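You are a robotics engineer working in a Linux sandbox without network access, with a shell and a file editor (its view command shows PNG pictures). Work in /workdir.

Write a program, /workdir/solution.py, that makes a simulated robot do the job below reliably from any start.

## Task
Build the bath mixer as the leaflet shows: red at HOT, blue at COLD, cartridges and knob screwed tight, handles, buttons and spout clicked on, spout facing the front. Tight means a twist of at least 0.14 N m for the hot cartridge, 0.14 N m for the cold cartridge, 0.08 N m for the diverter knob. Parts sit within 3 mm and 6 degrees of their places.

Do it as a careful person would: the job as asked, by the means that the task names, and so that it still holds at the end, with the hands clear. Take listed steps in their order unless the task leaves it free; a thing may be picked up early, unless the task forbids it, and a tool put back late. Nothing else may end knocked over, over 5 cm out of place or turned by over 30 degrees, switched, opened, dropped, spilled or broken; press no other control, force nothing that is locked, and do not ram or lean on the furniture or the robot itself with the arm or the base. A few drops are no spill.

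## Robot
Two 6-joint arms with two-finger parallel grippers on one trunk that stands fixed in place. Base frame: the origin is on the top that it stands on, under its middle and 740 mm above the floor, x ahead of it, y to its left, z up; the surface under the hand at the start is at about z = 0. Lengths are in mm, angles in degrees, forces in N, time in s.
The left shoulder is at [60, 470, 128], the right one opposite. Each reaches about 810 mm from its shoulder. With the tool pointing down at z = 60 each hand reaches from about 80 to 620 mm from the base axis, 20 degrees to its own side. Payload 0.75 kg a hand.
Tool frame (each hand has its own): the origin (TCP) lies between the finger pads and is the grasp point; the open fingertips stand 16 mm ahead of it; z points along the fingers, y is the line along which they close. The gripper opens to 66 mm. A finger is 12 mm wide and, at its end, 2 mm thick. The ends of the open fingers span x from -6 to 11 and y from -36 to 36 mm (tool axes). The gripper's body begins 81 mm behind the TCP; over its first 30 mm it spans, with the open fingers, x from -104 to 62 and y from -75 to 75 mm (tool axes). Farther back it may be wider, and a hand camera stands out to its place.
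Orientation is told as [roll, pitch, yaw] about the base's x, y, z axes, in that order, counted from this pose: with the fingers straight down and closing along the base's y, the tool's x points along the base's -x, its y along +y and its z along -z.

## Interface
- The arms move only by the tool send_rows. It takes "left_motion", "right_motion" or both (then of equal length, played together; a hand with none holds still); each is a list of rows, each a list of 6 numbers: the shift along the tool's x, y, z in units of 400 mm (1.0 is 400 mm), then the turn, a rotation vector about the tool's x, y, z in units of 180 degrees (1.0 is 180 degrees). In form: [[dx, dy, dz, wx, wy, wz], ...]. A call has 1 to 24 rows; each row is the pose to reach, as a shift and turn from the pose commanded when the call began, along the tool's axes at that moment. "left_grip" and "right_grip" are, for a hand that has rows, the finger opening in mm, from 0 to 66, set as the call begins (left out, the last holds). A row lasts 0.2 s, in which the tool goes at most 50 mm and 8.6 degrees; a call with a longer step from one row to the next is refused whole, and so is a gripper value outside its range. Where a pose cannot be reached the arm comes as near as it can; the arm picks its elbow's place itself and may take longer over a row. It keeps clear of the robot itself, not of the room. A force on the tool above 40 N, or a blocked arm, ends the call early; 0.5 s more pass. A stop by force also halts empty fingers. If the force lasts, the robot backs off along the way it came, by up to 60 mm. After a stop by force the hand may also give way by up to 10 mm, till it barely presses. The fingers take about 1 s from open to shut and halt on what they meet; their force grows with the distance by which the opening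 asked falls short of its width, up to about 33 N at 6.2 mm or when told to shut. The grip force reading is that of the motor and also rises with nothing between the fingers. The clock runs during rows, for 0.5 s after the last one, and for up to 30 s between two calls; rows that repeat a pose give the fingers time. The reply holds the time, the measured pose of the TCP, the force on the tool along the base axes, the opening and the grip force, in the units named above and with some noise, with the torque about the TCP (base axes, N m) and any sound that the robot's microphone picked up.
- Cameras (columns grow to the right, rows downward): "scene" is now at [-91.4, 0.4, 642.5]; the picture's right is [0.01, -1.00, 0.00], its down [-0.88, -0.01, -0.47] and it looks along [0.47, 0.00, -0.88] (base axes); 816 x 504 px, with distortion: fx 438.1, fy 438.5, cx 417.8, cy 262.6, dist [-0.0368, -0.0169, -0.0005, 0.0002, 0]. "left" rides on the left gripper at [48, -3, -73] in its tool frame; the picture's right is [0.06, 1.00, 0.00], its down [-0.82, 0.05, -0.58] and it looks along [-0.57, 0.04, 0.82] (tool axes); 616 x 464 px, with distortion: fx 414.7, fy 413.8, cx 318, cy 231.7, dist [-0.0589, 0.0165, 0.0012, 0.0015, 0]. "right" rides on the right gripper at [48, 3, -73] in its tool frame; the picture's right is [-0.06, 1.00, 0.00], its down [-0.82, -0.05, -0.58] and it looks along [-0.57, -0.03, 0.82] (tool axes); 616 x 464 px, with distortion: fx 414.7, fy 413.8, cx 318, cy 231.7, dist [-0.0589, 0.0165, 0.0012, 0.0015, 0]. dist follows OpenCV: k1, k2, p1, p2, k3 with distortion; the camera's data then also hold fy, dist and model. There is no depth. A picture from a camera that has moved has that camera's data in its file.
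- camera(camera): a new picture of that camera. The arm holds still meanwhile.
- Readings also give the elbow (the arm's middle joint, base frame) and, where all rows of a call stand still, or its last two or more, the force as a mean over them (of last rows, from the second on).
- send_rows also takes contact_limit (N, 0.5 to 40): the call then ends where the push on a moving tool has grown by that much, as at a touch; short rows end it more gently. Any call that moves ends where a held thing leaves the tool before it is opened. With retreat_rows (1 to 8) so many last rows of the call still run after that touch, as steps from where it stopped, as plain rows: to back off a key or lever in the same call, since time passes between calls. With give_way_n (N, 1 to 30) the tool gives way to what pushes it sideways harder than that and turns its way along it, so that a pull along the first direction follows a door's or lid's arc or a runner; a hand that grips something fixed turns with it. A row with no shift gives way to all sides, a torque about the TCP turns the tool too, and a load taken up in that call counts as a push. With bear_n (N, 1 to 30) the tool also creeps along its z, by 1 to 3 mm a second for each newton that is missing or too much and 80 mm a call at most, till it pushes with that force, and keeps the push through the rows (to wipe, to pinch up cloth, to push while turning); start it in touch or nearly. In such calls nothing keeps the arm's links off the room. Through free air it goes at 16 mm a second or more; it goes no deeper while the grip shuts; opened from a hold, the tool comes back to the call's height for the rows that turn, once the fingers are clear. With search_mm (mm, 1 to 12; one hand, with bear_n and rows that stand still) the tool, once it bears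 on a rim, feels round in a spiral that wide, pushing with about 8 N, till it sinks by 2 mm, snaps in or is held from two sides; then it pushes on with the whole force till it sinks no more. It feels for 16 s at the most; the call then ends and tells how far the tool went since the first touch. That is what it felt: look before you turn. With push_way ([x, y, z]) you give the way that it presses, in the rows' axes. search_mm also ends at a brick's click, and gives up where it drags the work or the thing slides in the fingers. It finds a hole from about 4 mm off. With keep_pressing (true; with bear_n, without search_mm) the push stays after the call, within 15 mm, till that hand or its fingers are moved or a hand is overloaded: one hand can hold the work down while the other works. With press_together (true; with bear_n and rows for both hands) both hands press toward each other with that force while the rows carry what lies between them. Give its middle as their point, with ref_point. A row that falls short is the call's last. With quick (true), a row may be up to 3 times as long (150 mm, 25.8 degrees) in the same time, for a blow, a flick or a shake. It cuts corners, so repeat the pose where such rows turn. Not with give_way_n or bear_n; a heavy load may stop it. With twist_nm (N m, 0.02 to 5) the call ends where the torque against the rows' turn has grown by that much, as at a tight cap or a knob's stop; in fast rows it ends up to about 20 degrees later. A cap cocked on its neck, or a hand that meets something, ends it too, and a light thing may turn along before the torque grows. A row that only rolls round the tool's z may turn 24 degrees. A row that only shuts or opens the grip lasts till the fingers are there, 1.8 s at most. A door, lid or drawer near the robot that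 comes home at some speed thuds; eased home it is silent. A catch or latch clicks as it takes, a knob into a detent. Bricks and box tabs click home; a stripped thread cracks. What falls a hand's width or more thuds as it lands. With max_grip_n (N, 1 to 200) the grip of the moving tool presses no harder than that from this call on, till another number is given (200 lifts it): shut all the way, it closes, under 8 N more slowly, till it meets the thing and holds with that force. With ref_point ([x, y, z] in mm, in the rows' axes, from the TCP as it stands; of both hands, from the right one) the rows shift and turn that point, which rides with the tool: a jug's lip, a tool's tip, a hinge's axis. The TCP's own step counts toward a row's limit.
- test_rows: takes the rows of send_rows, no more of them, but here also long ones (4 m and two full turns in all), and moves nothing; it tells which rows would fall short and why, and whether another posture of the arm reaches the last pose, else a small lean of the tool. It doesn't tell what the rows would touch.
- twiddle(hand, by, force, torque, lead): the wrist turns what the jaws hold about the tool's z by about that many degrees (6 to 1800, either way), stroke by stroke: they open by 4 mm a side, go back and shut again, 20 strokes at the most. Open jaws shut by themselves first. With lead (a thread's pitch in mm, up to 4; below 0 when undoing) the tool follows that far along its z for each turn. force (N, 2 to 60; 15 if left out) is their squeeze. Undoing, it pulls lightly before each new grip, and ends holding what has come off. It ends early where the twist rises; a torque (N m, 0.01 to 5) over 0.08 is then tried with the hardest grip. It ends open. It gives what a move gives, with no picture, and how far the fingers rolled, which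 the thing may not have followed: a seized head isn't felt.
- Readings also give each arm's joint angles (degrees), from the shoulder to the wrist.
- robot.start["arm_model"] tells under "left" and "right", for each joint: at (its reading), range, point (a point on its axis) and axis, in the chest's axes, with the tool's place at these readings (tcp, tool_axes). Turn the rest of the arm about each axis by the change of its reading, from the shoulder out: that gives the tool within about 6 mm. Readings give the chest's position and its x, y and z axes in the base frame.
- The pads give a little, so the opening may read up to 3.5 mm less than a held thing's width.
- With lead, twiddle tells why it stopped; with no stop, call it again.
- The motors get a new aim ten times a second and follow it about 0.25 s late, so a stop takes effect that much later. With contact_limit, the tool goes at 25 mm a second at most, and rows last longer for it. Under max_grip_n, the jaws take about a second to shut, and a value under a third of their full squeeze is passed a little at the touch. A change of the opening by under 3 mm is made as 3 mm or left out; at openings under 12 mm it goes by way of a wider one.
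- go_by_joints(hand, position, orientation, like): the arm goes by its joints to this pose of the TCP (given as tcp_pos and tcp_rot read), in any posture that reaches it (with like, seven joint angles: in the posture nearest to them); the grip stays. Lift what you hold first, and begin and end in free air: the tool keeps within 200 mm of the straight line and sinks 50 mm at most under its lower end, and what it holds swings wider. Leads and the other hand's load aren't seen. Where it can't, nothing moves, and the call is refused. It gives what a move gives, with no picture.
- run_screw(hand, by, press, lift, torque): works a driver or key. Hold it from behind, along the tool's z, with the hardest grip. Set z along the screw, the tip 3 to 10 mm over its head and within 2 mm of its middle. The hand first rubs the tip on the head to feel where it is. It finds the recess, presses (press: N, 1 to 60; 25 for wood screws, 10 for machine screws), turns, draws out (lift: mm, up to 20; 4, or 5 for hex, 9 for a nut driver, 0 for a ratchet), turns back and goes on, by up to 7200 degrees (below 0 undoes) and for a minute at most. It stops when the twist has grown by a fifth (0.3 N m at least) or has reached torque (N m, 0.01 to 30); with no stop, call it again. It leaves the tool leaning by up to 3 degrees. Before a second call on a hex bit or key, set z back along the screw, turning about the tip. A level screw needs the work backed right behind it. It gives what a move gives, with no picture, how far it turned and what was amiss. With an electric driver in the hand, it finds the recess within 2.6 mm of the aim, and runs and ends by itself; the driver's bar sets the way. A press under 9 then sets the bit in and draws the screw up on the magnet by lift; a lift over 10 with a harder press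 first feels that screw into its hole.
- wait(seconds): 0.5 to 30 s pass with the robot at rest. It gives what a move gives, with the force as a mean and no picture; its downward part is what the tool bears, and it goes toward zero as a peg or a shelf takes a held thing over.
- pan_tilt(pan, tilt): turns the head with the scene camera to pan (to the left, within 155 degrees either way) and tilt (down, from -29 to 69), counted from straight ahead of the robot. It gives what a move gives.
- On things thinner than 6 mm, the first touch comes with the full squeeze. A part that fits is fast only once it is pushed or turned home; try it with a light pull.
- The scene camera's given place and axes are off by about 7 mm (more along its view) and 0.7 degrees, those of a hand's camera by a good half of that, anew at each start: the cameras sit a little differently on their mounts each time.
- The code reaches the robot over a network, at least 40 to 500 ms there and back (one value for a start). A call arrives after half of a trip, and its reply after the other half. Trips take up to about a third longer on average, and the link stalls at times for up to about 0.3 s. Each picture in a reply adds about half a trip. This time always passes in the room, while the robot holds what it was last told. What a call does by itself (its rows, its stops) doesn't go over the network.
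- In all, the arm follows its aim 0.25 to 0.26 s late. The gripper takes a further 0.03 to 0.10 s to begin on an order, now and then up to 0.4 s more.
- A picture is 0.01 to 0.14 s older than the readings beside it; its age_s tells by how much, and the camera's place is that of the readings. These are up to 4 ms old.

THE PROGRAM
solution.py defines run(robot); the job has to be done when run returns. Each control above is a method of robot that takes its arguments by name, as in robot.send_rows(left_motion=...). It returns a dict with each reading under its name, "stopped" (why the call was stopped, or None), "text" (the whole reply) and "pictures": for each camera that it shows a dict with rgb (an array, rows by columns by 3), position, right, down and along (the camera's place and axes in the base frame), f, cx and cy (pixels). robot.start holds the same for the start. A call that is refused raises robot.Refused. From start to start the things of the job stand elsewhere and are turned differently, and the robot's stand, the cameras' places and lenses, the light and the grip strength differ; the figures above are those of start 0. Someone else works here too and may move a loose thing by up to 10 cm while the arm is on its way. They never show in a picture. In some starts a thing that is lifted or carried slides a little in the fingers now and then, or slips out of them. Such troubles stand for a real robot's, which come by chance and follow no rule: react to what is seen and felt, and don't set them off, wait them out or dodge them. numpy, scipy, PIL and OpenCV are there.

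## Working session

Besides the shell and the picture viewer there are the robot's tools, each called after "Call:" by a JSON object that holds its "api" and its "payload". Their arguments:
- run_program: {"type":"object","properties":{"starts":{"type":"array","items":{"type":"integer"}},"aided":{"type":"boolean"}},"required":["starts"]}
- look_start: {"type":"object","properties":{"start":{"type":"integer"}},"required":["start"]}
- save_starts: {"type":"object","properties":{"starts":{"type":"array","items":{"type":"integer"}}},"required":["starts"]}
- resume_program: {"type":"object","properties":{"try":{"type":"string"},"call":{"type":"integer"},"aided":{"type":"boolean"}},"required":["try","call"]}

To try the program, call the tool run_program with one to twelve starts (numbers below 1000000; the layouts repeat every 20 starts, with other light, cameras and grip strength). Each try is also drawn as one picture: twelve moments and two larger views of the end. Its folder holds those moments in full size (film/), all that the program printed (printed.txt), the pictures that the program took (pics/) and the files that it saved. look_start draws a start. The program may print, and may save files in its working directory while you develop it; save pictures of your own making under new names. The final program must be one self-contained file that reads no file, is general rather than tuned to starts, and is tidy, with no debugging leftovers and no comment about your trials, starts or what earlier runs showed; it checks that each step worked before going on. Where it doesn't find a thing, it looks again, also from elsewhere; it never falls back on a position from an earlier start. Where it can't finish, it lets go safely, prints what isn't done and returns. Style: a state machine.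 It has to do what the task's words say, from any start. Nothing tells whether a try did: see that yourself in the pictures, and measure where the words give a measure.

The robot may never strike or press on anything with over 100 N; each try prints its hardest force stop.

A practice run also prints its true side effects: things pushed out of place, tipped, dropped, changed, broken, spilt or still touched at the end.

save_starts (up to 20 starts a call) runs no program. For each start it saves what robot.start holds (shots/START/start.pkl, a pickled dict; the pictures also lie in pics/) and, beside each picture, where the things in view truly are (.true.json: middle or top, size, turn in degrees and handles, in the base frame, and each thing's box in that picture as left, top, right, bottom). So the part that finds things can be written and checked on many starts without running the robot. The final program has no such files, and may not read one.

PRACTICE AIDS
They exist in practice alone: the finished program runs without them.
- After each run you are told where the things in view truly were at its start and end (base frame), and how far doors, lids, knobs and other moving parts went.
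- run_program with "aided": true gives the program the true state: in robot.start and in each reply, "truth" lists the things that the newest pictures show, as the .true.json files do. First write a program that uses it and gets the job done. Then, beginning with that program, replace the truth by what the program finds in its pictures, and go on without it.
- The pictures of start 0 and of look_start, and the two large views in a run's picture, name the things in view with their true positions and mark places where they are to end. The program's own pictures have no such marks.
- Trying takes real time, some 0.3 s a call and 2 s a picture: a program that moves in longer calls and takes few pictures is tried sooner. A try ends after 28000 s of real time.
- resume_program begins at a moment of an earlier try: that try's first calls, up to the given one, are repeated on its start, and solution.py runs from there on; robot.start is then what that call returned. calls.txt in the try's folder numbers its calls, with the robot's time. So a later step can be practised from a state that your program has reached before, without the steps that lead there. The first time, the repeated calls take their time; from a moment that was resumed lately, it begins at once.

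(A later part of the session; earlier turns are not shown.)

```bash
cd /workdir/dev; sed -n 308,372p src/70_job.py; cat src/55_steps.py src/50_table.py
```

```text
        """Lines the tool up over a pose and lowers it there; at the height touch the part may meet something."""
        self.arm.line_up(tool, touch)
        self.arm.lower(tool, touch, most)
        self.feel_held()

    def press_down(self):
        """Pushes ever harder, till the part clicks or the push is as hard as it may be."""
        arm, axis = self.arm, self.arm.tool
        for push in range(8, 50, 4):
            if self.clicked() or arm.push > (MOST_PUSH if self.step.clicks else 12) or not arm.bear(axis, 1.5, push):
                break
            #D dev('press', push, arm.tool.p - (self.plan.target @ self.plan.grip).p, arm.reply[arm.side + '_wrist_force'], arm.gap, arm.sounds)
        self.fast = self.clicked()

    def clicked(self):
        return self.step.clicks and self.arm.sounds.rfind("snap") > self.arm.sounds.rfind("pop")

    def turn(self, angle, **options):
        """Rolls the hand and lets the target sink along the thread. Tells whether nothing stopped it."""
        arm, target, before = self.arm, self.plan.target, self.arm.q[5]
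        free = arm.roll(angle, **options)
        sunk = (arm.q[5] - before) / 360 * self.step.pitch
        self.plan.target = target.shifted(-min(sunk, max(target.p[2] - self.seat, 0)) * Z)
        self.feel_held()
        return free

    def regrip(self, force):
        """Opens, rolls back to other flats of the part that is being screwed in, and grips again."""
        arm, period, tool = self.arm, self.step.shape.period, self.plan.target @ self.plan.grip
        roll = arm.q[5] - period * ((arm.q[5] + 165) // period)
        arm.open(self.step.shape.width + 13)
        arm.roll(roll - arm.q[5])
        axis = tool(PAD_MIDDLE * Z)
        tool = arm.actual(np.r_[arm.joints(tool)[:5], roll])
        arm.settle(tool.shifted(axis - tool(PAD_MIDDLE * Z)), 1.2, 2.0, 4)
        arm.relax(0.1)
        arm.shut(force)

    # ---- the states

    def survey(self):
        for view in self.head_views():
            self.table.note_leaflet(view)
            return State.CALIBRATE
        raise Trouble("the mixer body is not in sight", State.SURVEY)

    def calibrate(self):
        body = self.table.body
        for arm in self.arms:
            arm.sightings, arm.errors = [], 0 * ERRORS
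            out = (body.p - arm.chain.shoulder) * [1, 1, 0]
            radius = min(norm(out) - 70, 460)
            for back, height, turn, doubt in ((0, 200, 0, 7), (120, 170, 15, 3)):
                place = arm.chain.shoulder * [1, 1, 0] + unit(out) * (radius - back) + height * Z
                self.travel(arm, Pose(place, rotation((heading(out) + turn + wrap(17 * self.troubles, 60)) * Z) @ DOWN))
                fit = fit_body(arm.look(), self.table.assembly_outline, body, doubt + min(self.troubles, 3))
                #D dev('calibrate', fit.pose.p - body.p, fit.support, fit.count, arm.mount_support)
                if fit.support < 0.5 or arm.mount_support < 0.65:
                    raise Trouble("the hand camera does not find the body or the fingers", State.SURVEY)
                arm.calibrate(fit, body)
        self.table.place_robot(self.arms)
        return State.SEARCH

    def search(self):
        if not all(arm.sightings for arm in self.arms):
# ---------------------------------------------------------------- the steps of the leaflet

@dataclass(eq=False)
class Step:
    """One part to mount. The heights are those of the part's foot."""
    name: str
    shape: Shape
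    at: tuple               # its axis in the body's frame
    over: float             # the highest thing that it has to pass over
    entry: float            # here it meets its hole or its stem
    rest: float             # this far the hand lowers it without force
    home: float             # here it ends
    colour: int = 0
    twist: float = 0.0      # screwed this tight, in N m; well over what is asked, as the reading is rough
    pitch: float = 0.0      # of its thread
    clicks: bool = False

    def takes(self, thing):
        return thing.shape is self.shape and thing.colour * self.colour >= 0


def pair(shape, *heights, marked=False, **fastening):
    return [Step(f"{port} {shape.name}", shape, PORTS[port], *heights, colour * marked, **fastening)
            for port, colour in (("hot", RED), ("cold", BLUE))]


LEAFLET = (pair(SEAT, 78, 78, 72.5, 53)
           + pair(CARTRIDGE, 78, 78, 72, 66, marked=True, twist=0.25, pitch=2)
           + pair(SHROUD, 124, 99, 79, 78)
           + [Step("diverter knob", KNOB, DIVERTER, 83, 83, 75.5, 69.5, twist=0.13, pitch=1)]
           + pair(HANDLE, 124, 124, 110, 108.3, marked=True, clicks=True)
           + pair(BUTTON, 135.5, 135.5, 130, 128.5, marked=True, clicks=True)
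           + [Step("collar", COLLAR, PORTS["hub"], 78, 78, 78, 78),
              Step("spout", SPOUT, PORTS["hub"], 89, 89, 68.5, 66, clicks=True)])

# A spout that lies on its side is first stood up in its block; this step is in the block's frame.
NESTING = Step("spout into its block", SPOUT, tuple(SPOUT_NEST.p[:2]), 27, 27, 6, 5)
# ---------------------------------------------------------------- what is known of the table

TOP = Box(Pose([300, 0, -50]), (1000, 1000, 50))
POLE = [Rod.post(50, 0, 60), Rod([0, 0, 0], [-105, 0, 500], 36)]
SHOULDER = [Rod.post(105, 0, 22), Rod.post(64, 0, 85), Rod.post(52, 0, 165)]
LEAST_SCORE, CLEAR_SCORE = 0.3, 0.41


class Table:
    """The body with what is mounted on it, the loose things, and what stands in the way."""

    def __init__(self, arms):
        self.place_robot(arms)
        self.leaflet = []
        self.body = Pose()
        self.mounted = {}           # by step, with poses in the body's frame
        self.loose = []
        self.carried = []
        self.refuted = []           # sightings that a closer look did not bear out
        self.spilt = False          # a part has fallen; it may lie anywhere and any way up
        self.wary = False           # only a clear sighting of it counts

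    def place_robot(self, arms):
        shifts = [arm.base(arm.errors)(arm.chain.shoulder) - arm.chain.shoulder for arm in arms]
        self.fixtures = [solid.at(Pose(np.mean(shifts, axis=0) * [1, 1, 0])) for solid in POLE]
        for arm, shift in zip(arms, shifts):
            self.fixtures += [solid.at(Pose((arm.chain.shoulder + shift) * [1, 1, 0])) for solid in SHOULDER]

    def note_spill(self):
        self.spilt = self.wary = True

    def forget_all(self):
        """A false sighting may be what hides a missing part."""
        self.loose, self.refuted, self.spilt, self.wary = [], [], True, False

    def assembly(self):
        solids = [PLATE] + BODY_SOLIDS + [solid for thing in self.mounted.values() for solid in thing.solids]
        return [solid.at(self.body) for solid in solids]

    def labels(self):
        return [label.at(self.body) for label in LABELS]

    def assembly_outline(self, eye):
        things = list(self.mounted.values())
        curves = [seen_past(body_outline(eye), [solid for thing in things for solid in thing.solids], eye)]
        for thing in things:
            others = BODY_SOLIDS + [solid for other in things if other is not thing for solid in other.solids]
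            curves.append(seen_past(placed(thing.shape.outline(thing.pose.inv()(eye)), thing.pose), others, eye))
        return np.vstack(curves)

    def solids(self, without=None):
        return ([TOP] + self.fixtures + self.leaflet + self.assembly()
                + [solid for thing in self.loose if thing is not without for solid in thing.solids])

    def note_leaflet(self, view):
        if leaflet := find_leaflet(view):
            self.leaflet = [BOARD.at(leaflet), STAND.at(leaflet)]

    def all_of(self, *shapes):
        return [thing for thing in self.loose if thing.shape in shapes]

    def drop(self, thing):
        self.loose = [other for other in self.loose if other is not thing]

    def missing(self, shape):
        known = self.loose + self.carried + list(self.mounted.values())
        return STOCK[shape] - sum(thing.shape is shape for thing in known)

    def levels(self, shape, points, fallen):
        """The level that a shape would rest on at these points; nan where it cannot be."""
        points = points * [1, 1, 0] + 5 * Z
        inside = np.abs(points[:, :2] - [330, 0]) < [390, 680 if self.spilt else 600]
        levels = np.where(inside.all(1), 0.0, np.nan)
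        for solid in self.fixtures + self.leaflet:
            levels[solid.distance(points) < 2] = np.nan
        levels[PLATE.at(self.body).distance(points) < 0] = PLATE_TOP if self.spilt else np.nan
        for block in self.all_of(*NESTS):
            top = block.shape.height if self.spilt else np.nan
            levels[block.solids[0].distance(points) < 0] = top if fallen else NESTS[block.shape].get(shape, top)
        return levels

    def rested(self, thing):
        """A thing's pose, raised out of what it stands on if it has been measured too low."""
        level = np.nan_to_num(self.levels(thing.shape, thing.middle[None], thing.fallen)[0])
        sunk = level - thing.pose(thing.shape.hull)[:, 2].min()
        return thing.pose.shifted(sunk * Z) if 0 < sunk < 6 else thing.pose

    def sight(self, view, shape, fallen=False):
        """All that might be a thing of this shape in the picture."""
        screens = self.fixtures + self.leaflet + self.assembly() + view.screens
        if shape not in NESTS:
            screens = screens + [block.solids[0] for block in self.all_of(*NESTS)]
        if shape is SPOUT and not fallen:
            nests = [block.pose @ Pose.upright([0, 0, 0], end) @ SPOUT_NEST
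                     for block in self.all_of(SPOUT_BLOCK) for end in (0, 180)]
            return [fit_thing(view, shape, [nest], 14, screens, turn=(1, 1, 4)) for nest in nests]
        lies = [rotation(vector) for vector in shape.fallen] if fallen else [np.eye(3)]
        rest = view.without(self.leaflet + self.assembly()[1:] + self.labels() + [
            solid for thing in self.loose if thing.shape not in NESTS for solid in thing.solids])
        return [thing for paint in shape.paints if lies
                for thing in spot(rest, shape, paint, lies, lambda at: self.levels(shape, at, fallen), screens)]

    def admit(self, sighted):
        """Takes the best of the sighted things into the stock, as far as they are missing."""
        for thing in sorted(sighted, key=lambda thing: -thing.score):
            others = self.assembly()[1:] + [solid for other in self.loose for solid in other.solids
                                            if thing.fallen or thing.shape not in NESTS.get(other.shape, ())]
            least = CLEAR_SCORE if self.wary and thing.shape not in (SPOUT, *NESTS) else LEAST_SCORE
            known = any(old.shape is thing.shape and norm(old.middle - thing.middle) < 12
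                        for old in self.refuted + self.loose)
            hull = thing.pose(thing.shape.hull)
            fits_in = gaps(np.vstack([hull, (hull + thing.solids[0].middle) / 2]), others).min() > -4
            if thing.score > least and self.missing(thing.shape) > 0 and fits_in and not known:
                self.loose.append(thing)

    def survey(self, view, shapes=tuple(STOCK), thorough=True):
        """Adds the missing things that the picture shows: blocks first, upright before fallen."""
        parts = [shape for shape in shapes if shape not in NESTS]
        rounds = [(parts, [False, True])] if self.spilt else [(parts, [False])] + [(parts, [True])] * thorough
        for kinds, ways in [(NESTS, [False])] + rounds:
            self.admit([thing for shape in kinds if self.missing(shape) > 0
                        for fallen in ways for thing in self.sight(view, shape, fallen)])

    def confirm(self, view):
        """Forgets the things whose places the picture shows to be empty."""
        for thing in list(self.loose):
            screens = self.solids(thing)[1:] + view.screens
            whole = outline_at(view, thing.shape.outline, thing.pose)
            shown = view.shows(view.project(seen_past(whole, screens, view.eye)[:, :3]))
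            if shown.sum() > 0.7 * len(whole) and fit_thing(view, thing.shape, [thing.pose], 8, screens).score < 0.2:
                self.drop(thing)

    def nest_of(self, spout):
        """The block that the spout stands in, if any; that tells at which end the block has its hole."""
        for block in self.all_of(SPOUT_BLOCK):
            for pose in (block.pose, block.pose @ Pose.upright([0, 0, 0], 180)):
                if norm(pose(SPOUT_NEST.p) - spout.pose.p) < 25 and not spout.fallen:
                    block.pose = pose
                    return block
        return None

    def likeliest_lie(self, view, seen, middle, reach, screens):
        """The thing as it was seen or, if that fits better, lying another way."""
        shape, fits = seen.shape, []
        bottom = seen.pose(shape.hull)[:, 2].min()
        for tip in (0 * Y, *shape.fallen) if shape.fallen else ():
            level = bottom if bottom > PLATE_TOP + 20 else self.levels(shape, middle[None], norm(tip) > 0)[0]
            if np.isfinite(level):
                guesses = guesses_at(view, shape, rotation(tip), level, shape.middle, view.project(middle))
                fits.append(fit_thing(view, shape, guesses, reach, screens, (6, 6, 3), (2, 2, 8), keep=5))
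        #D dev('lies', seen.pose.tilt, seen.merit, *['%.0f:%.2f' % (fit.pose.tilt, fit.merit) for fit in fits])
        for rival in sorted(fits, key=lambda fit: -fit.merit):
            # Two lies may have most of their outline in common; what tells them apart counts again.
            lead = rival.fit.support_beyond(seen.fit) - seen.fit.support_beyond(rival.fit)
            if rival.merit + (lead if abs(rival.pose.tilt - seen.pose.tilt) > 25 else -0.12) > seen.merit:
                seen = rival
        return seen

    def update(self, view, thing, reach, least=0.4):
        """Finds a thing within reach of its place in a hand's picture. Tells whether it is there."""
        shape, pose = thing.shape, thing.pose
        span = 4 if reach < 10 else 10 if shape.period in (0, 90, 180, 360) else shape.period / 2
        count = round(span / min(8, 300 / shape.span)) if shape.period or thing.fallen else 0
        turns = [rotation(k * span / max(count, 1) * Z) for k in range(-count, count + 1)]
        block = self.nest_of(thing) if shape is SPOUT else None
        if block and self.update(view, block, reach + 6, 0.3):
            # The block shows better where the spout stands than the spout itself, which may lean in it.
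            foot = Pose.upright(block.pose(SPOUT_NEST.p), pose.yaw)
            guesses, reach, slack = [foot.turned(turn, foot.p) for turn in turns], 2, ((0.7, 0.7, 0.5), (2, 2, 6))
        else:
            guesses = [pose.turned(turn, thing.middle).shifted(up * Z) for turn in turns for up in (-3, 0, 3)]
            slack = ((6, 6, 3),)
        nested = NESTS.get(shape, ())
        screens = self.leaflet + self.assembly() + view.screens + [
            solid for other in self.loose if other is not thing and other.shape not in nested for solid in other.solids]
        seen = fit_thing(view, shape, guesses, reach, screens, *slack, keep=5)
        #D dev('seen', seen.pose.p - pose.p, wrap(seen.pose.yaw - pose.yaw), seen.support, seen.score, seen.redness)
        if reach > 10 and not block:
            seen = self.likeliest_lie(view.without(self.labels()), seen, thing.middle, reach, screens)
        if seen.support < least or reach > 10 and seen.merit < 1.5 * least:
            return False
        thing.pose = Pose.upright(seen.pose.p, seen.pose.yaw) if not seen.fallen and not block else seen.pose
        thing.note_colour(seen.redness)
        for block in self.all_of(*NESTS) if thing.fallen else ():
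            if gaps(thing.pose(shape.hull), block.solids).min() < 35:
                self.update(view, block, min(reach, 12), 0.3)
        return True
```

```bash
cd /workdir/dev; cat src/35_parts.py src/36_finding.py; cat hv.py t54.py t57.py
```

```text
# ---------------------------------------------------------------- the loose things
# A thing's frame lies at the foot of its axis, with z up as it is mounted.

RED, BLUE = 1, -1


@dataclass(eq=False)
class Shape:
    """What a thing looks like and how it is held."""
    name: str
    height: float
    solids: list
    edges: list                 # curves that are fixed on it
    rounds: list                # rods, with their end radius, whose flanks show
    paints: dict                # for each of its paints, points that have it
    marked: np.ndarray = None   # points that are red or blue
    period: float = 0.0         # turned by this angle it looks the same; 0 if it is round
    width: float = 0.0          # between the jaws
    tips: float = 0.0           # how high on it the fingertips are
    seat: float = 3.4           # where along the tool's x its axis lies
    jaws: float = 0.0           # the tool's yaw on it, give or take the period
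    crown: tuple = ()           # the opening and the height at which fingertips can push it down
    fallen: tuple = ()          # rotation vectors that tip it into the other ways in which it can lie

    def outline(self, eye):
        edges = np.vstack(self.edges)
        curves = [flanks(rod, eye, max(2, int(rod.length / 4)), end_r) for rod, end_r in self.rounds]
        across = np.abs(edges[:, 3:] @ unit(eye - self.middle)) < 0.92
        return seen_past(np.vstack([edges[across], *curves]), self.solids, eye)

    def at(self, pose):
        return [solid.at(pose) for solid in self.solids]

    @cached_property
    def hull(self):
        return np.vstack([solid.skin() for solid in self.solids])

    @cached_property
    def span(self):
        return float(np.ptp(self.hull, axis=0).max())

    @cached_property
    def middle(self):
        return (self.hull.min(0) + self.hull.max(0)) / 2

    def resting(self, R, level=0.0):
        """Its pose, with its middle over the origin, when it lies on that level with these axes."""
        return Pose(Z * (level - (self.hull @ R.T)[:, 2].min()) - R @ self.middle * [1, 1, 0], R)


def spokes(points):
    return [(Rod(a * [0.42, 0.42, 1], a, 3.6), 5.25) for a in points]


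def bend(x, z, r, start):
    a = np.radians(start + np.linspace(0, 90, 5))
    return np.c_[x + r * np.cos(a), 0 * a, z + r * np.sin(a)]


def slab(name, length, width, height, posts=(), holes=()):
    """A wooden block."""
    top = np.array([[1, 1, 0], [-1, 1, 0], [-1, -1, 0], [1, -1, 0]]) * [length / 2, width / 2, 0] + height * Z
    solid = Box(Pose(height / 2 * Z), (length / 2 - 0.8, width / 2 - 0.8, height / 2 - 0.8))
    margins = [[x, y, height] for x in np.linspace(-0.42, 0.42, 7) * length for y in (-0.36 * width, 0.36 * width)]
    edges = [polygon(top, 14), polygon(top * [1, 1, 0], 10)] + list(holes)
    edges += [circle(post.r, post.b[2], 12, *post.b[:2]) for post in posts]
    return Shape(name, height, [solid, *posts], edges, [(post, None) for post in posts],
                 {"wood": np.array(margins)}, period=360 if posts else 180)


SEAT = Shape("valve seat", 12, [Rod.post(9.65, 0, 12)],
             [circle(9.75, 12, 32), circle(9.75, 0.4, 32), circle(4.9, 12, 16), circle(4.9, 0, 16)],
             [(Rod.post(9.75, 0, 12), None)],
             {"black": corners(8, 6, 8)}, width=19.5, tips=6, fallen=(90 * Y,))
SHROUD = Shape("shroud", 28, [Rod.post(20.4, 0, 28)],
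               [circle(20.7, 28, 48), circle(5.1, 28, 20), circle(21, 0.5, 24), circle(21, 22.1, 24),
                circle(15, 0, 32)], [(Rod.post(21, 0, 28), None)],
               {"chrome": np.vstack([corners(8, 11, 28), corners(12, 17, 28), corners(4, 4, 14), corners(4, 4, 21)])},
               width=42, tips=12, crown=(22, 28), fallen=(90 * Y, 180 * Y))
COLLAR = Shape("collar", 11, [Rod(a, a + 11 * Z, 4.2) for a in corners(20, 15, 0)],
               [circle(19.3, 10.5, 48), circle(19.5, 0.3, 32), circle(12.1, 11, 24), circle(10.6, 9.5, 24),
                circle(10.5, 0, 24)], [],
               {"brass": corners(12, 15.5, 9)}, width=39, tips=4, fallen=(90 * Y, 180 * Y))
KNOB = Shape("diverter knob", 29, [Rod.post(13.2, 14.5, 26.5), Rod.post(10.9, 26.5, 29), Rod.post(7.6, 0, 14.5)],
             [polygon(corners(12, 14, 26.5), 3, 0.2), polygon(corners(12, 14, 14.5), 3, 0.2),
              polygon(corners(12, 11.5, 29), 2, 0.3), circle(7.8, 0, 24), circle(3.5, 0, 12)],
             [(Rod.post(7.8, 0, 14.5), None), (Rod.post(13.8, 14.5, 26.5), None)],
             {"white": np.vstack([corners(4, 3, 26), corners(8, 9, 26)]), "chrome": corners(8, 7, 20)},
             period=30, width=27, tips=17, seat=0, jaws=15, fallen=(66 * Y, 90 * rotation(15 * Z) @ Y, 180 * Y))
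CARTRIDGE = Shape("cartridge", 58,
                  [Rod.post(11.9, 17, 31), Rod.post(3.9, 31, 57), Rod.post(13.1, 12, 17), Rod.post(9.7, 0, 12)],
                  [polygon(corners(6, 13.85, 31, 30), 7), polygon(corners(6, 13.85, 17.1, 30), 4),
                   circle(13.25, 12, 32), circle(2.8, 58, 8), circle(9.8, 0.5, 16)]
                  + [line(a, a + 14 * Z, 2, 0.3) for a in corners(6, 13.85, 17, 30)],
                  [(Rod.post(4, 31, 56), None), (Rod.post(9.8, 0, 12), None)],
                  {"brass": np.vstack([corners(8, 8, 27), [[0, 0, 38], [0, 0, 48]]])}, corners(24, 13.3, 14),
                  period=60, width=24, tips=21, seat=0, jaws=30, fallen=(95 * X, 95 * Y))
HANDLE = Shape("handle", 27,
               [Rod.post(10.8, 0, 27)] + [Rod(s.a, s.b * [1.1, 1.1, 1], 3.6) for s, _ in spokes(corners(4, 26, 19.6))],
               [circle(10.9, 27, 40), circle(5.5, 27, 20), circle(11.5, 1.3, 24), circle(11.5, 8, 24),
                circle(4.6, 0, 20)]
               + [line(a - b, a + b, 3, 0) for a, b in zip(corners(4, 28.6, 20.5), corners(4, 1.3, 0, 90))],
               spokes(corners(4, 26, 19.6)),
               {"chrome": np.vstack([corners(4, r, 22) for r in (15, 19, 23)] + [corners(4, 8.3, 27, 45)])},
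               corners(24, 11.5, 4.5), period=90, width=22, tips=12, seat=3.9, jaws=45, crown=(13, 27),
               fallen=(44 * Y, 58 * unit(X + Y), 180 * Y))
BUTTON = Shape("button", 17, [Rod.post(10, 7, 16), Rod.post(3.9, 0, 7)],
               [circle(10.5, 15.5, 32), circle(9, 17, 16), circle(10.5, 7, 32), circle(4, 0, 20)],
               [(Rod.post(10.5, 7, 15.5), None), (Rod.post(4, 0, 7), None)],
               {"coloured": np.vstack([corners(3, 2, 14), corners(6, 6, 14)])}, corners(6, 5, 14),
               width=21, tips=9, crown=(6, 17), fallen=(47 * Y, 90 * Y, 180 * Y))

PIPE = np.vstack([[0, 0, 34.5], bend(-26.3, 70.7, 26.6, 0), bend(-70.8, 82.8, 14.4, 90), [-85, 0, 67]])
SPOUT = Shape("spout", 108,
              [Rod(a, b, 10.3) for a, b in zip(PIPE, PIPE[1:])] + [Rod.post(14.5, 22, 30.5), Rod.post(9.4, 0, 35)],
              [circle(15, 22, 32), circle(15, 30.5, 32), circle(11.2, 34.6, 24), circle(11, 67, 24, -85),
               circle(10.1, 6.2, 24), circle(10.1, 8.8, 24)],
              [(Rod(a, b, 11), None) for a, b in zip(PIPE, PIPE[1:])] + [(Rod.post(9.8, 2, 22), None)],
              {"chrome": np.vstack([PIPE[1:9], line(*PIPE[0:2], 4)[:, :3], line(*PIPE[5:7], 4)[:, :3]]),
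               "brass": np.vstack([corners(3, 3, z) for z in (2, 12, 16)])},
              period=360, width=22, tips=40, jaws=180, crown=(24, 33), fallen=(92 * X, -92 * X))

CARTRIDGE_BLOCK = slab("cartridge block", 200, 60, 18)
SPOUT_BLOCK = slab("spout block", 130, 70, 27, [Rod.post(9, 27, 72, -46)], [circle(10.5, 27, 32, 42)])
NESTS = {CARTRIDGE_BLOCK: {CARTRIDGE: 6, BUTTON: 11}, SPOUT_BLOCK: {SPOUT: 5}}     # how high parts stand in them
SPOUT_NEST = Pose([42, 0, 5])
STOCK = {CARTRIDGE_BLOCK: 1, SPOUT_BLOCK: 1, SPOUT: 1, CARTRIDGE: 2, BUTTON: 2, COLLAR: 1, KNOB: 1,
         SEAT: 2, SHROUD: 2, HANDLE: 2}


@dataclass(eq=False)
class Thing:
    shape: Shape
    pose: Pose
    score: float = 0.0          # how well it matched the picture, from 0 to 1
    support: float = 0.0        # the share of its outline that lay on edges
    fit: Fit = None
    redness: float = 0.0        # above 0 if it looks marked red, below if blue
    colour: int = 0             # RED or BLUE once a hand camera has seen the mark
    moves: int = 0              # how often it has been set down on the way
    doubts: int = 0             # how often the last look before the grip has not shown it

    def note_colour(self, redness):
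        self.redness = redness
        if abs(redness) > 0.1:
            self.colour = RED if redness > 0 else BLUE

    @property
    def fallen(self):
        return self.pose.tilt > 20

    @property
    def evidence(self):
        return self.support + min(abs(self.redness), 0.3) / 2

    @property
    def merit(self):
        return self.score + self.evidence

    @property
    def solids(self):
        return self.shape.at(self.pose)

    @property
    def middle(self):
        return self.pose(self.shape.middle)
# ---------------------------------------------------------------- finding things in a picture

def judged(view, shape, fit, screens=()):
    """The thing that a fit stands for, scored by its edges and by those paints that can be seen."""
    matches = [view.match(paint, seen_past(fit.pose(points), screens, view.eye))
               for paint, points in shape.paints.items()]
    shares = [match.mean() for match in matches if len(match) > 2]
    shown = min(1.0, fit.count / len(outline_at(view, shape.outline, fit.pose)) / 0.55)
    thing = Thing(shape, fit.pose, shown * fit.support * float(np.mean(shares or [0])), shown * fit.support, fit)
    if shape.marked is not None:
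        marks = fit.pose(shape.marked)
        thing.redness = float(np.sum(view.match("red", marks) - view.match("blue", marks))) / len(marks)
    return thing


def fit_thing(view, shape, guesses, reach, screens=(), shift=(6, 6, 2), turn=(0.7, 0.7, 8), level=True, keep=3):
    """The best fit of a thing within reach, in mm, of the guessed poses."""
    pixels = max(reach * view.scale(guesses[0].p), 3)
    level = level and unit(view.eye - guesses[0].p)[2] > 0.45
    fits = [refine(view, shape.outline, guess, shift, turn, screens, (4, 3, 2))
            for guess in search(view, shape.outline, guesses, pixels, screens, keep=keep, level=level)]
    return max((judged(view, shape, fit, screens) for fit in fits), key=lambda thing: thing.merit,
               default=Thing(shape, guesses[0], fit=Fit(guesses[0])))


def guesses_at(view, shape, lie, level, point, pixel):
    """The poses at every yaw in which a shape rests on a level in that lie, with a point of it at a pixel."""
    scale = view.scale(view.on_level(pixel, level)[0])
    step = min(15, 350 / np.linalg.norm(shape.hull - point, axis=1).max() / max(1, 0.6 * scale))
    poses = [shape.resting(rotation(yaw * Z) @ lie, level)
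             for yaw in np.arange(0, (shape.period if abs(lie[2, 2]) > 0.99 else 360) or 1, step)]
    return [pose.shifted(view.on_level(pixel, pose(point)[2])[0] - pose(point)) for pose in poses]


def spot(view, shape, paint, lies, levels, screens, most=10):
    """Fits of a shape wherever one of its paints shows.

    lies are the axes that it may have, apart from its yaw. levels gives, for points, the level
    that it would rest on there, or nan where it cannot be.
    """
    core, size = shape.paints[paint].mean(0), np.ptp(shape.paints[paint], axis=0).max() / 2
    pixels = view.peaks(paint, 0.55 * min(size, 25) * view.scale(view.on_level(view.centre, 0)[0]))
    points = view.on_level(pixels, shape.resting(lies[0])(core)[2])
    seeds = np.c_[points + levels(points)[:, None] * Z, pixels, levels(points)]
    steep = np.linalg.norm(points - view.eye, axis=1) < 1.8 * view.eye[2]
    seeds = seen_past(seeds[steep & np.isfinite(seeds[:, 5])], screens, view.eye)
    found = []
    while len(seeds) and len(found) < most:
        guesses = [guess for lie in lies for guess in guesses_at(view, shape, lie, seeds[0, 5], core, seeds[0, 3:5])]
        found.append(fit_thing(view, shape, guesses, 5 + 0.6 * size, screens))
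        if view.extent(paint, seeds[0, 3:5]) > 2.5 * shape.span * view.scale(seeds[0, :3]):
            found[-1].score /= 2        # likely the corner of something large of the same paint
        seeds = seeds[np.linalg.norm(seeds[:, :3] - seeds[0, :3], axis=1) > 6 + size / 2]
    return found


# The leaflet's frame lies at the middle of its lower edge; it leans back on a stand.
BOARD = Box(Pose(R=rotation(30 * Y)) @ Pose([2, 0, 151.5]), (2, 213, 151.5))
STAND = Box(Pose([146, 0, 80]), (53, 210, 80))


def find_leaflet(view):
    """Finds the leaflet by its lower edge: white above it, the table in front and beside it."""
    board = np.array([[0.5 * z, y, z] for z in (5, 14) for y in np.linspace(-200, 200, 9)]
                     + [[0.5 * z, y, z] for z in (30, 50) for y in (-200, 200)])
    around = np.array([[x, y, 0] for x in (-8, -20) for y in np.linspace(-200, 200, 9)]
                      + [[x, y, 0] for x in (0, -10) for y in (-225, 225)])
    places = np.mgrid[300:800:6, -500:500:8, 0:1].reshape(3, -1).T
    best = 0.6, None
    for yaw in range(-30, 31, 3):
        score = sum(view.sample(paint, places[:, None] + Pose.upright([0, 0, 0], yaw)(points)).mean(1)
                    for paint, points in (("white", board), ("table", around))) / 2
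        if score.max() > best[0]:
            best = score.max(), Pose.upright(places[score.argmax()], yaw)
    if best[1] is None:
        return None
    rim = polygon(BOARD.pose(np.array([[-1, 1, -1], [-1, -1, -1], [-1, -1, 1], [-1, 1, 1]]) * BOARD.half), 20, 0.03)
    return refine(view, lambda eye: rim, best[1], (15, 15, 2), (0.3, 0.3, 4), view.screens, (12, 8, 5, 3, 2)).pose
"""hv.py run call[,call..] [zoom] [crop]: hand pictures with the held/handled thing's outline as in the next checkpoint"""
from dv import *
import lib,glob,sys,os
lib._DEV['file']=open('/dev/null','w')
def ck_at(run,k,before=False):
    fs=sorted(glob.glob(run+'/ck/*.ck'),key=lambda f:(int(os.path.basename(f).split('_')[0]),os.path.getmtime(f)))
    n=lambda f:int(os.path.basename(f).split('_')[0])
    return dev_load([f for f in fs if n(f)<k][-1] if before else [f for f in fs if n(f)>=k][0],None)[0]
def open_run(r):
    run=glob.glob('/workdir/runs/'+r+'*')[0]; return run,load(run),int(open(run+'/dev.txt').readline().split()[0])
if __name__=='__main__':
    run,L,n0=open_run(sys.argv[1]); ks=[int(k) for k in sys.argv[2].split(',')]; z=float(sys.argv[3]) if len(sys.argv)>3 else 1
    c=[int(int(v)*z) for v in sys.argv[4].split(',')] if len(sys.argv)>4 else [0,0,9999,9999]; ims=[]
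    for k in ks:
        job=ck_at(run,k); a,v=hand_view(L,job,k,n0); pose=a.tool@job.held if job.held is not None else job.thing.pose
        v.rgb=((v.rgb/255.)**.75*255).astype(np.uint8)
        ims.append(draw(v,outline_at(v,job.thing.shape.outline,pose),z=z)[c[1]:c[3],c[0]:c[2]])
    montage(ims,ks,int(sys.argv[5]) if len(sys.argv)>5 else 2,'/workdir/pics/a.png',1)
"""t54.py run calls [zoom] [cols]: hand pictures with all known things' outlines as in the next checkpoint"""
from hv import *
run,L,n0=open_run(sys.argv[1]); ks=[int(k) for k in sys.argv[2].split(',')]; z=float(sys.argv[3]) if len(sys.argv)>3 else 1; ims=[]
for k in ks:
    job=ck_at(run,k); a,v=hand_view(L,job,k,n0)
    v.rgb=((v.rgb/255.)**.75*255).astype(np.uint8); im=None
    for t in job.table.loose: im=draw(v,outline_at(v,t.shape.outline,t.pose),z=z,im=im)
    if job.held is not None: im=draw(v,outline_at(v,job.thing.shape.outline,a.tool@job.held),(255,0,255),z=z,im=im)
    ims.append(im if im is not None else cv2.resize(v.rgb,None,fx=z,fy=z))
montage(ims,ks,int(sys.argv[4]) if len(sys.argv)>4 else 2,'/workdir/pics/a.png',1)
from hv import *
ims=[];lab=[]
for run in sorted(glob.glob('/workdir/runs/03[5-9]*')+glob.glob('/workdir/runs/04[2-5]*')):
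    if not glob.glob(run+'/log*.pkl') or not os.path.exists(run+'/dev.txt'): continue
    lines=open(run+'/dev.txt').read().splitlines(); idx=[i for i,l in enumerate(lines) if '-- NEST' in l]
    if not idx: continue
    i=idx[0]; k=int(lines[i+1].split()[0]); L=load(run); n0=int(lines[0].split()[0])
    print(run[-11:],len(idx),*[l[:90] for l in lines[i+1:i+3]],sep=' | ')
    job=ck_at(run,k,True); a,v=hand_view(L,job,k,n0); im=None
    for t in job.table.all_of(SPOUT_BLOCK): im=draw(v,outline_at(v,t.shape.outline,t.pose),im=im)
    ims.append(cv2.resize(draw(v,outline_at(v,SPOUT.outline,a.tool@job.held),(255,0,255),im=im),None,fx=.75,fy=.75,interpolation=cv2.INTER_AREA)); lab.append(run[-11:])
montage(ims,lab,4,'/workdir/pics/a.png',1)
```

```bash
cd /workdir/dev; export OMP_NUM_THREADS=1; sed -i "s#glob.glob('/workdir/runs/03\[5-9\]\*')+glob.glob('/workdir/runs/04\[2-5\]\*')#glob.glob('/workdir/runs/04[4-9]*')+glob.glob('/workdir/runs/05[0-9]*')#" t57.py; python3 t57.py; sed -n '/^715 /,/^81[0-9] /p' ../runs/055_start1025/dev.txt | cut -c1-220 | head -90
```

```text
044_start81 | 1 | 813 held [-0.5 -0.3 0.2] [0.0 0.0 0.3] 0.37 0.32 0.07 0.00 21.1 | 813 seen [-1.7 6.8 4.7] -6.0 0.47 0.47 0.00
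044_start85 | 1 | 752 held [0.1 0.1 -0.2] [-0.1 0.0 -0.3] 0.50 0.43 0.11 0.00 21.1 | 752 seen [-1.8 -0.4 0.3] 5.1 0.57 0.48 0.00
044_start87 | 1 | 867 held [-0.1 -0.1 0.2] [0.0 -0.1 0.0] 0.45 0.47 0.10 0.00 21.1 | 867 seen [-0.5 5.1 -0.3] 2.30 0.50 0.50 0.00
/045_start0 | 12 | 1601 held [-1.7 -0.9 -0.6] [0.1 -0.2 -0.4] 0.20 0.16 0.07 0.00 21.1 | 1601 seen [14.0 -6.5 -0.2] -0.24 0.17 0.17 0.00
045_start11 | 13 | 1597 held [-0.5 -0.1 0.4] [0.1 -0.1 0.2] 0.38 0.34 0.09 0.00 21.2 | 1597 seen [-4.5 -1.0 -0.5] 0.81 0.19 0.13 0.00
/045_start6 | 1 | 1762 held [0.4 -0.0 0.4] [0.2 -0.1 0.2] 0.33 0.06 0.03 0.00 21.1 | 1762 seen [-4.1 -3.7 1.4] 3.9 0.54 0.54 0.00
/045_start8 | 1 | 1627 held [0.1 0.0 0.2] [-0.0 0.4 0.2] 0.47 0.51 0.26 0.00 21.2 | 1627 seen [-2.4 0.5 -1.0] 0.28 0.49 0.29 0.00
5_start1021 | 3 | 825 held [-1.1 0.5 -0.8] [0.0 0.1 0.2] 0.31 0.16 0.03 0.00 21.1 | 825 seen [-2.5 6.1 5.2] -6.3 0.55 0.47 0.00
5_start1025 | 3 | 755 held [-0.4 0.2 0.2] [0.0 -0.3 -0.2] 0.51 0.51 0.11 0.00 21.2 | 755 seen [-0.6 -5.8 4.9] 4.8 0.54 0.54 0.00
5_start1041 | 1 | 789 held [-0.1 -0.2 0.3] [0.0 -0.0 0.1] 0.48 0.41 0.10 0.00 21.1 | 789 seen [-1.2 -0.2 2.8] -0.00 0.56 0.00 0.00
5_start1047 | 1 | 791 held [0.1 -0.0 0.4] [-0.1 0.2 0.1] 0.44 0.44 0.11 0.00 21.1 | 791 seen [0.1 9.6 -0.5] -4.9 0.53 0.53 0.00
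5_start1087 | 1 | 699 held [-0.7 0.1 -0.4] [0.0 0.5 -0.0] 0.33 0.15 0.03 0.00 21.1 | 699 seen [-0.3 5.5 -1.2] 0.10 0.54 0.00 0.00
715 body [-0.5 -0.7 0.5] -0.43 0.58 276
715 check [-1.4 -1.4 0.8] -0.01 0.89 0.89 0.00 False
715 PRINT collar: mounted
715 -- CHOOSE spout t 1142.7
715 plan right spout into its block 9.4 [478.4 -171.7 15.2] [433.8 -165.2 5.4] [12.0 35.0 95.0 64.0 62.0 -118.0] [52.0 49.0 54.0 -34.0 101.0 -55.0] lean 40.0 tilt 92.4 0.24
715 -- APPROACH spout t 1142.7
720 seen [-1.2 1.9 -1.0] 0.81 0.83 0.57 0.00
720 lies 92.5 1.40 2:0.25 92:1.38 92:0.43
720 seen [-2.7 0.1 0.4] 0.41 0.76 0.76 0.00
720 lies 0.62 1.52
720 plan right spout into its block 9.7 [477.2 -169.8 14.2] [431.0 -164.9 5.8] [12.0 36.0 94.0 64.0 62.0 -119.0] [53.0 49.0 55.0 -34.0 101.0 -55.0] lean 40.0 tilt 92.5 0.00
720 -- GRASP spout t 1150.9
722 seen [-1.3 0.4 0.4] -0.03 0.70 0.35 0.00
722 seen [-0.6 -2.7 0.4] -1.13 0.56 0.23 0.00
725 at grasp [0.4 -0.6 0.6]
727 grip 21.2 30.0
729 held [0.6 -0.1 0.2] [-0.0 -0.0 -0.1] 0.45 0.20 0.13 0.00 21.2
729 -- CARRY spout t 1165.8
730 reply t 1168.4 [-2.5 0.1 -0.5] 0.00 stopped in row 4 (right hand): the held thing left the tool; the commanded pose is now the measured one
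731 PRINT spout: the part slipped out of the hand
731 -- SEARCH spout t 1169.7
735 head [312.0 43.7 19.4] -0.14 0.54 1000
735 table [310.3 44.5 0.0] blo85(391,-182) blo66(362,405) spo54(483,-166,T92) MISSING
735 -- CHOOSE spout t 1177.8
735 plan right spout into its block 7.8 [483.1 -166.0 15.0] [430.7 -168.4 6.3] [13.0 35.0 95.0 65.0 60.0 -117.0] [52.0 48.0 56.0 -34.0 101.0 -54.0] lean 40.0 tilt 92.3 0.00
735 -- APPROACH spout t 1177.8
739 seen [-1.0 1.4 -1.1] 0.69 0.84 0.56 0.00
739 lies 92.4 1.39 1:0.21 92:1.38 93:0.73
739 seen [0.2 6.9 -4.1] 1.54 0.73 0.73 0.00
739 lies 0.73 1.46
739 plan right spout into its block 10.5 [482.0 -164.6 13.9] [430.5 -160.4 2.1] [16.0 32.0 92.0 45.0 57.0 -101.0] [20.0 43.0 73.0 52.0 89.0 61.0] lean 55.0 tilt 92.4 0.00
739 -- GRASP spout t 1217.8
741 seen [-1.8 0.1 -0.1] 0.10 0.64 0.32 0.00
741 seen [6.5 -2.8 3.6] -0.15 0.21 0.16 0.00
745 at grasp [0.5 -0.5 0.9]
747 grip 21.2 29.6
749 held [-0.6 -0.3 0.2] [-0.4 -0.1 -0.1] 0.44 0.25 0.17 0.00 21.2
749 -- CARRY spout t 1236.7
753 -- NEST spout t 1247.1
755 held [-0.4 0.2 0.2] [0.0 -0.3 -0.2] 0.51 0.51 0.11 0.00 21.2
755 seen [-0.6 -5.8 4.9] 4.8 0.54 0.54 0.00
755 lies 0.08 1.09
759 lined up [-0.2 -0.4 6.0]
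760 lowered [0.4 -0.3 22.8] 0.00 0.90
761 lowered [2.6 0.5 20.2] 0.00 2.00
762 lowered [2.6 0.5 19.8] 0.00 4.4
763 lowered [2.6 0.2 19.7] 4.5 8.2
764 lowered [2.8 0.0 19.6] 9.0 12.1
766 reply t 1278.2 [-12.9 -5.2 -1.6] 21.2 stopped in row 2 (right hand): the force on the tool changed by as much as was asked; the commanded pose now l
767 lowered [-0.4 0.5 16.7] 0.00 1.50
768 lowered [-0.5 0.5 16.7] 4.5 4.3
769 lowered [-0.6 0.6 16.5] 9.0 9.0
771 PRINT spout: the spout does not go into its block
771 -- NEST spout t 1284.3
773 held [-1.4 -0.1 -1.2] [0.0 -0.4 0.1] 0.36 0.14 0.05 0.00 21.2
773 seen [0.3 -0.5 0.2] 0.33 0.54 0.54 0.00
773 lies 0.02 1.09
777 lined up [-0.3 -0.4 5.6]
778 lowered [-0.4 -0.1 21.0] 0.00 1.90
779 lowered [-0.8 -0.5 17.2] 0.00 1.40
780 lowered [-0.4 -0.3 17.1] 0.00 7.9
781 lowered [-0.3 -0.3 17.0] 4.5 9.1
782 lowered [-0.4 -0.1 16.9] 9.0 12.2
784 reply t 1316.0 [-3.2 -0.9 0.9] 21.2 stopped in row 2 (right hand): the force on the tool changed by as much as was asked; the commanded pose now l
785 lowered [-1.3 3.8 10.1] 0.00 2.20
786 lowered [-1.9 5.2 9.2] 4.5 6.0
787 lowered [-3.2 6.5 8.3] 9.0 6.8
789 PRINT spout: the spout does not go into its block
789 -- NEST spout t 1322.4
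791 held [1.5 1.5 1.8] [0.0 -0.1 0.0] 0.16 0.15 0.02 0.00 21.2
791 seen [2.2 -3.2 -2.6] 5.2 0.36 0.27 0.00
791 lies 0.03 0.63
795 lined up [0.2 -0.4 4.7]
796 lowered [0.5 0.1 20.4] 0.00 0.90
797 lowered [0.2 0.6 17.0] 0.00 2.10
798 lowered [0.7 0.7 16.0] 0.00 5.4
799 lowered [-2.7 4.6 13.9] 4.5 8.5
800 lowered [-5.8 8.1 11.4] 9.0 11.5
801 lowered [-8.8 11.4 8.2] 9.0 11.3
802 lowered [-11.0 13.8 5.4] 9.0 11.3
803 lowered [-7.9 10.8 -0.7] 9.0 6.6
806 -- CHOOSE spout t 1344.0
806 plan right spout 24.9 [429.1 -163.1 3.6] [297.8 44.6 68.5] [40.0 45.0 54.0 -1.0 97.0 -1.0] [69.0 47.0 38.0 -14.0 92.0 -110.0] lean 14.0 tilt 0.00 0.00
806 -- APPROACH spout t 1344.0
810 seen [-0.2 6.5 1.0] -10.2 0.35 0.28 0.00
```

View /workdir/pics/a.png

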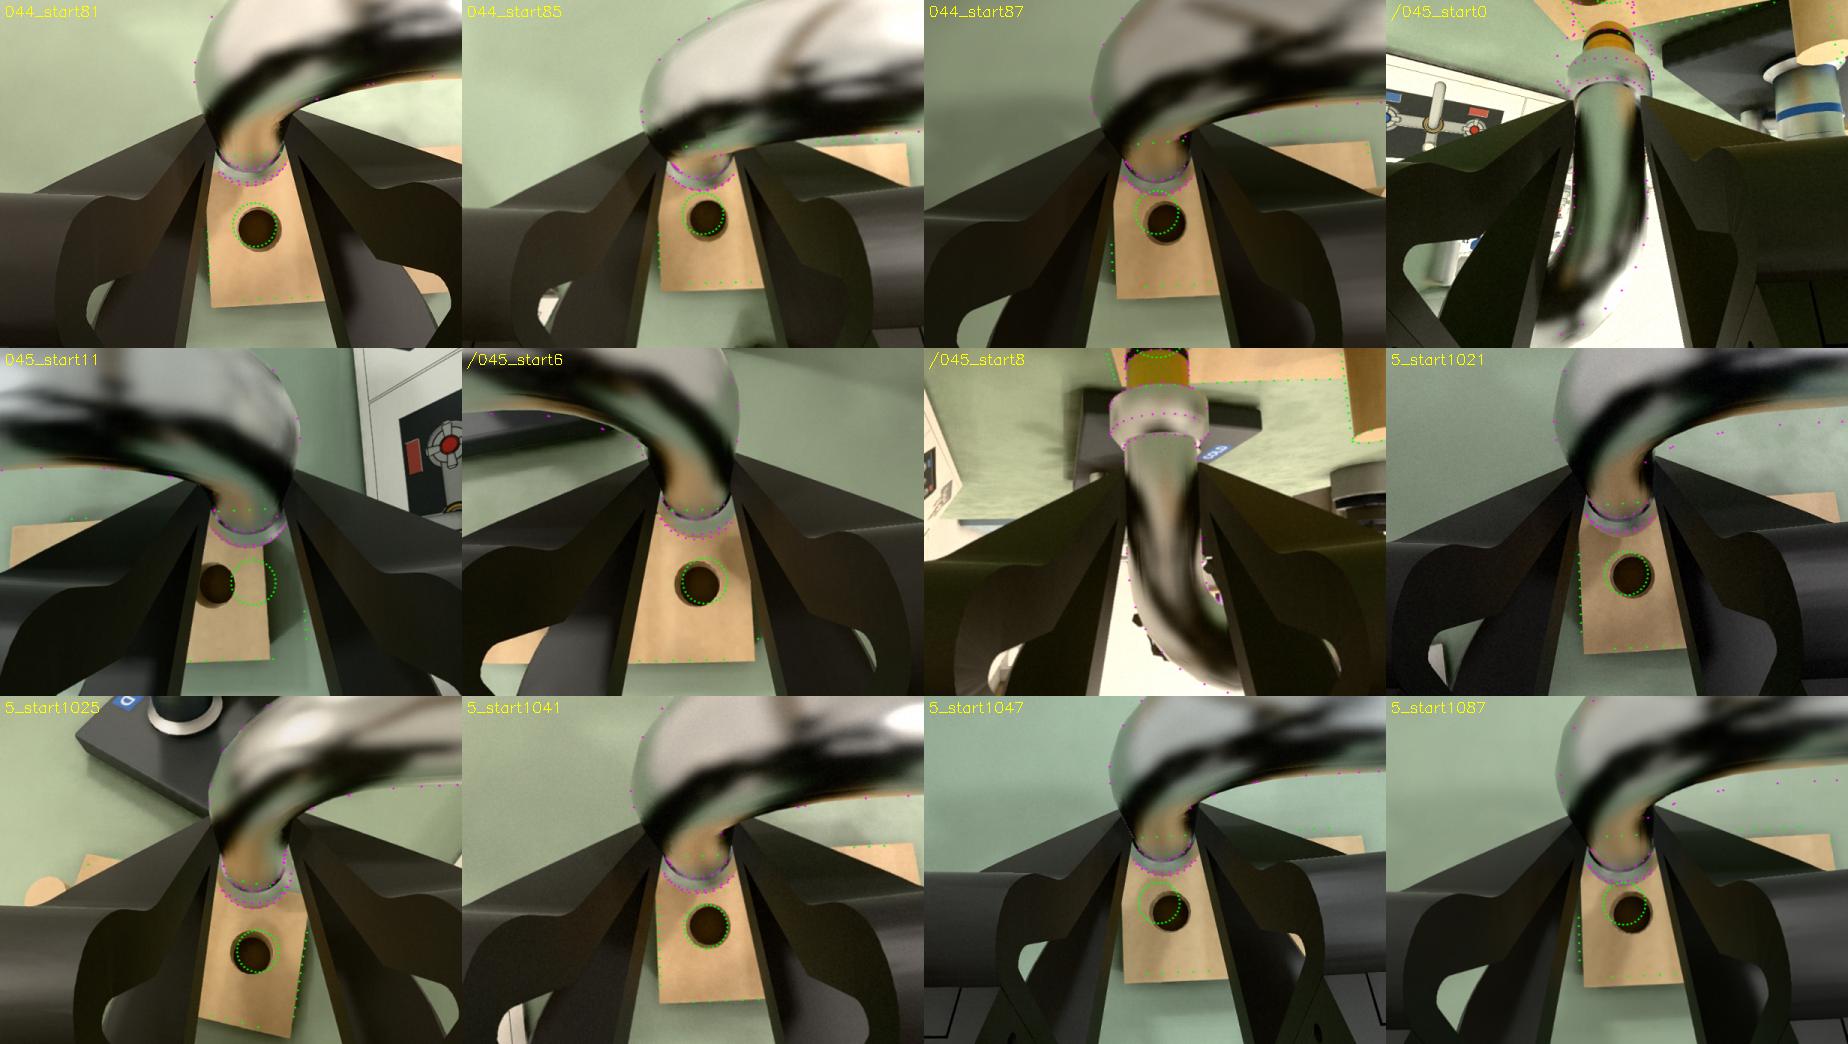

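```bash
cd /workdir/dev; export OMP_NUM_THREADS=1; python3 t54.py 055_start1025 749,755,773,791 1.5 2; cp ../pics/a.png ../pics/b.png; python3 t54.py 055_start1021 819,825,842,864 1.5 2;  sed -n '/^802 /,/^90[0-9] /p' ../runs/055_start1021/dev.txt | cut -c1-200 | head -70
```

```text
802 body [0.4 -0.9 0.2] 0.02 0.67 230
802 check [1.4 0.6 0.5] 0.04 0.86 0.86 0.00 False
802 PRINT collar: mounted
802 -- CHOOSE spout t 1319.7
804 plan right spout into its block 3.2 [473.7 -445.0 15.2] [475.0 -325.5 4.4] [-19.0 9.0 138.0 86.0 38.0 -131.0] [37.0 40.0 74.0 -37.0 96.0 -45.0] lean 45.0 tilt 92.1 0.75
804 -- APPROACH spout t 1319.7
809 seen [1.1 -2.3 0.7] -0.09 0.77 0.63 0.00
809 lies 92.8 1.41 1:0.19 93:0.94 92:0.34
811 plan right spout into its block 3.2 [474.8 -447.4 15.9] [475.0 -325.5 4.4] [-19.0 10.0 138.0 86.0 39.0 -132.0] [37.0 41.0 73.0 -37.0 97.0 -45.0] lean 45.0 tilt 92.8 0.75
811 -- GRASP spout t 1328.7
813 seen [-1.0 -0.3 0.1] -0.38 0.65 0.33 0.00
816 at grasp [-0.3 0.6 -0.1]
818 grip 21.1 33.0
820 held [-0.1 0.4 -0.4] [-0.2 0.3 0.2] 0.36 0.34 0.11 0.00 21.1
820 -- CARRY spout t 1345.3
823 -- NEST spout t 1355.0
825 held [-1.1 0.5 -0.8] [0.0 0.1 0.2] 0.31 0.16 0.03 0.00 21.1
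825 seen [-2.5 6.1 5.2] -6.3 0.55 0.47 0.00
825 lies 0.62 1.01
828 lined up [-0.3 0.4 8.0]
829 lowered [-2.2 0.5 22.7] 0.00 2.40
830 lowered [-1.7 0.8 19.5] 0.00 5.0
831 lowered [-1.8 1.2 19.4] 0.00 9.7
832 lowered [-1.8 1.2 19.4] 4.5 11.3
833 lowered [-1.7 1.2 19.4] 9.0 14.1
835 reply t 1377.5 [2.4 1.5 2.0] 21.1 stopped in row 3 (right hand): the force on the tool changed by as much as was asked; the commanded pose now l
836 lowered [0.0 -0.3 19.3] 0.00 7.5
837 lowered [0.0 -0.3 19.3] 4.5 11.1
838 lowered [0.0 -0.6 19.1] 9.0 12.5
840 PRINT spout: the spout does not go into its block
840 -- NEST spout t 1383.3
842 held [2.7 -0.2 1.5] [0.0 0.8 -0.5] 0.22 0.06 0.06 0.00 21.1
842 seen [-0.2 -4.9 -1.3] 6.4 0.54 0.54 0.00
842 lies 0.09 1.09
850 lined up [0.0 0.2 4.6]
851 lowered [-0.3 0.9 21.1] 0.00 1.30
852 lowered [0.3 1.0 19.2] 0.00 4.4
853 lowered [0.2 1.2 19.1] 0.00 8.6
854 lowered [0.2 1.3 19.0] 4.5 10.8
855 lowered [-0.1 2.7 18.5] 9.0 15.1
857 reply t 1414.8 [-2.8 -2.5 1.0] 21.1 stopped in row 2 (right hand): the force on the tool changed by as much as was asked; the commanded pose now l
858 lowered [0.4 0.4 18.8] 0.00 3.2
859 lowered [0.4 0.4 18.8] 4.5 4.9
860 lowered [0.4 0.4 18.8] 9.0 9.0
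862 PRINT spout: the spout does not go into its block
862 -- NEST spout t 1420.6
864 held [0.2 -2.3 0.6] [0.1 0.5 -0.7] 0.24 0.21 0.04 0.00 21.1
864 seen [0.5 1.9 -0.7] -3.0 0.56 0.56 0.00
864 lies 0.15 1.13
872 lined up [-0.9 0.1 3.2]
873 lowered [0.3 -1.9 21.0] 0.00 0.80
874 lowered [0.6 -1.7 18.9] 0.00 2.10
875 lowered [0.1 -2.0 16.8] 0.00 2.90
876 lowered [0.8 -1.3 11.5] 0.00 1.80
877 lowered [1.0 -1.1 6.5] 0.00 2.90
878 lowered [0.4 -1.5 0.4] 0.00 1.30
881 -- CHOOSE spout t 1444.4
881 plan right spout 6.1 [472.8 -324.6 7.2] [360.2 -55.4 68.5] [21.0 20.0 94.0 -2.0 65.0 -153.0] [56.0 33.0 61.0 -2.0 86.0 -123.0] lean 0.00 tilt 0.00 0.00
881 -- APPROACH spout t 1444.4
885 seen [1.3 -3.2 -2.9] 2.93 0.56 0.46 0.00
885 lies 0.67 1.02
885 seen [0.6 -1.4 -2.9] -4.9 0.79 0.68 0.00
885 plan right spout 6.0 [473.4 -326.0 4.2] [360.2 -55.4 68.5] [22.0 20.0 96.0 -3.0 63.0 -148.0] [56.0 33.0 61.0 -2.0 86.0 -123.0] lean 0.00 tilt 1.23 0.00
885 -- GRASP spout t 1452.4
887 seen [0.6 0.2 0.7] 0.27 0.56 0.42 0.00
887 lies 0.53 0.98
887 seen [0.6 0.1 0.7] -0.15 0.78 0.60 0.00
889 at grasp [-0.2 0.6 -0.4]
891 grip 21.1 32.6
893 held [-0.9 -0.1 -1.6] [0.2 0.5 0.3] 0.35 0.34 0.08 0.00 21.1
```

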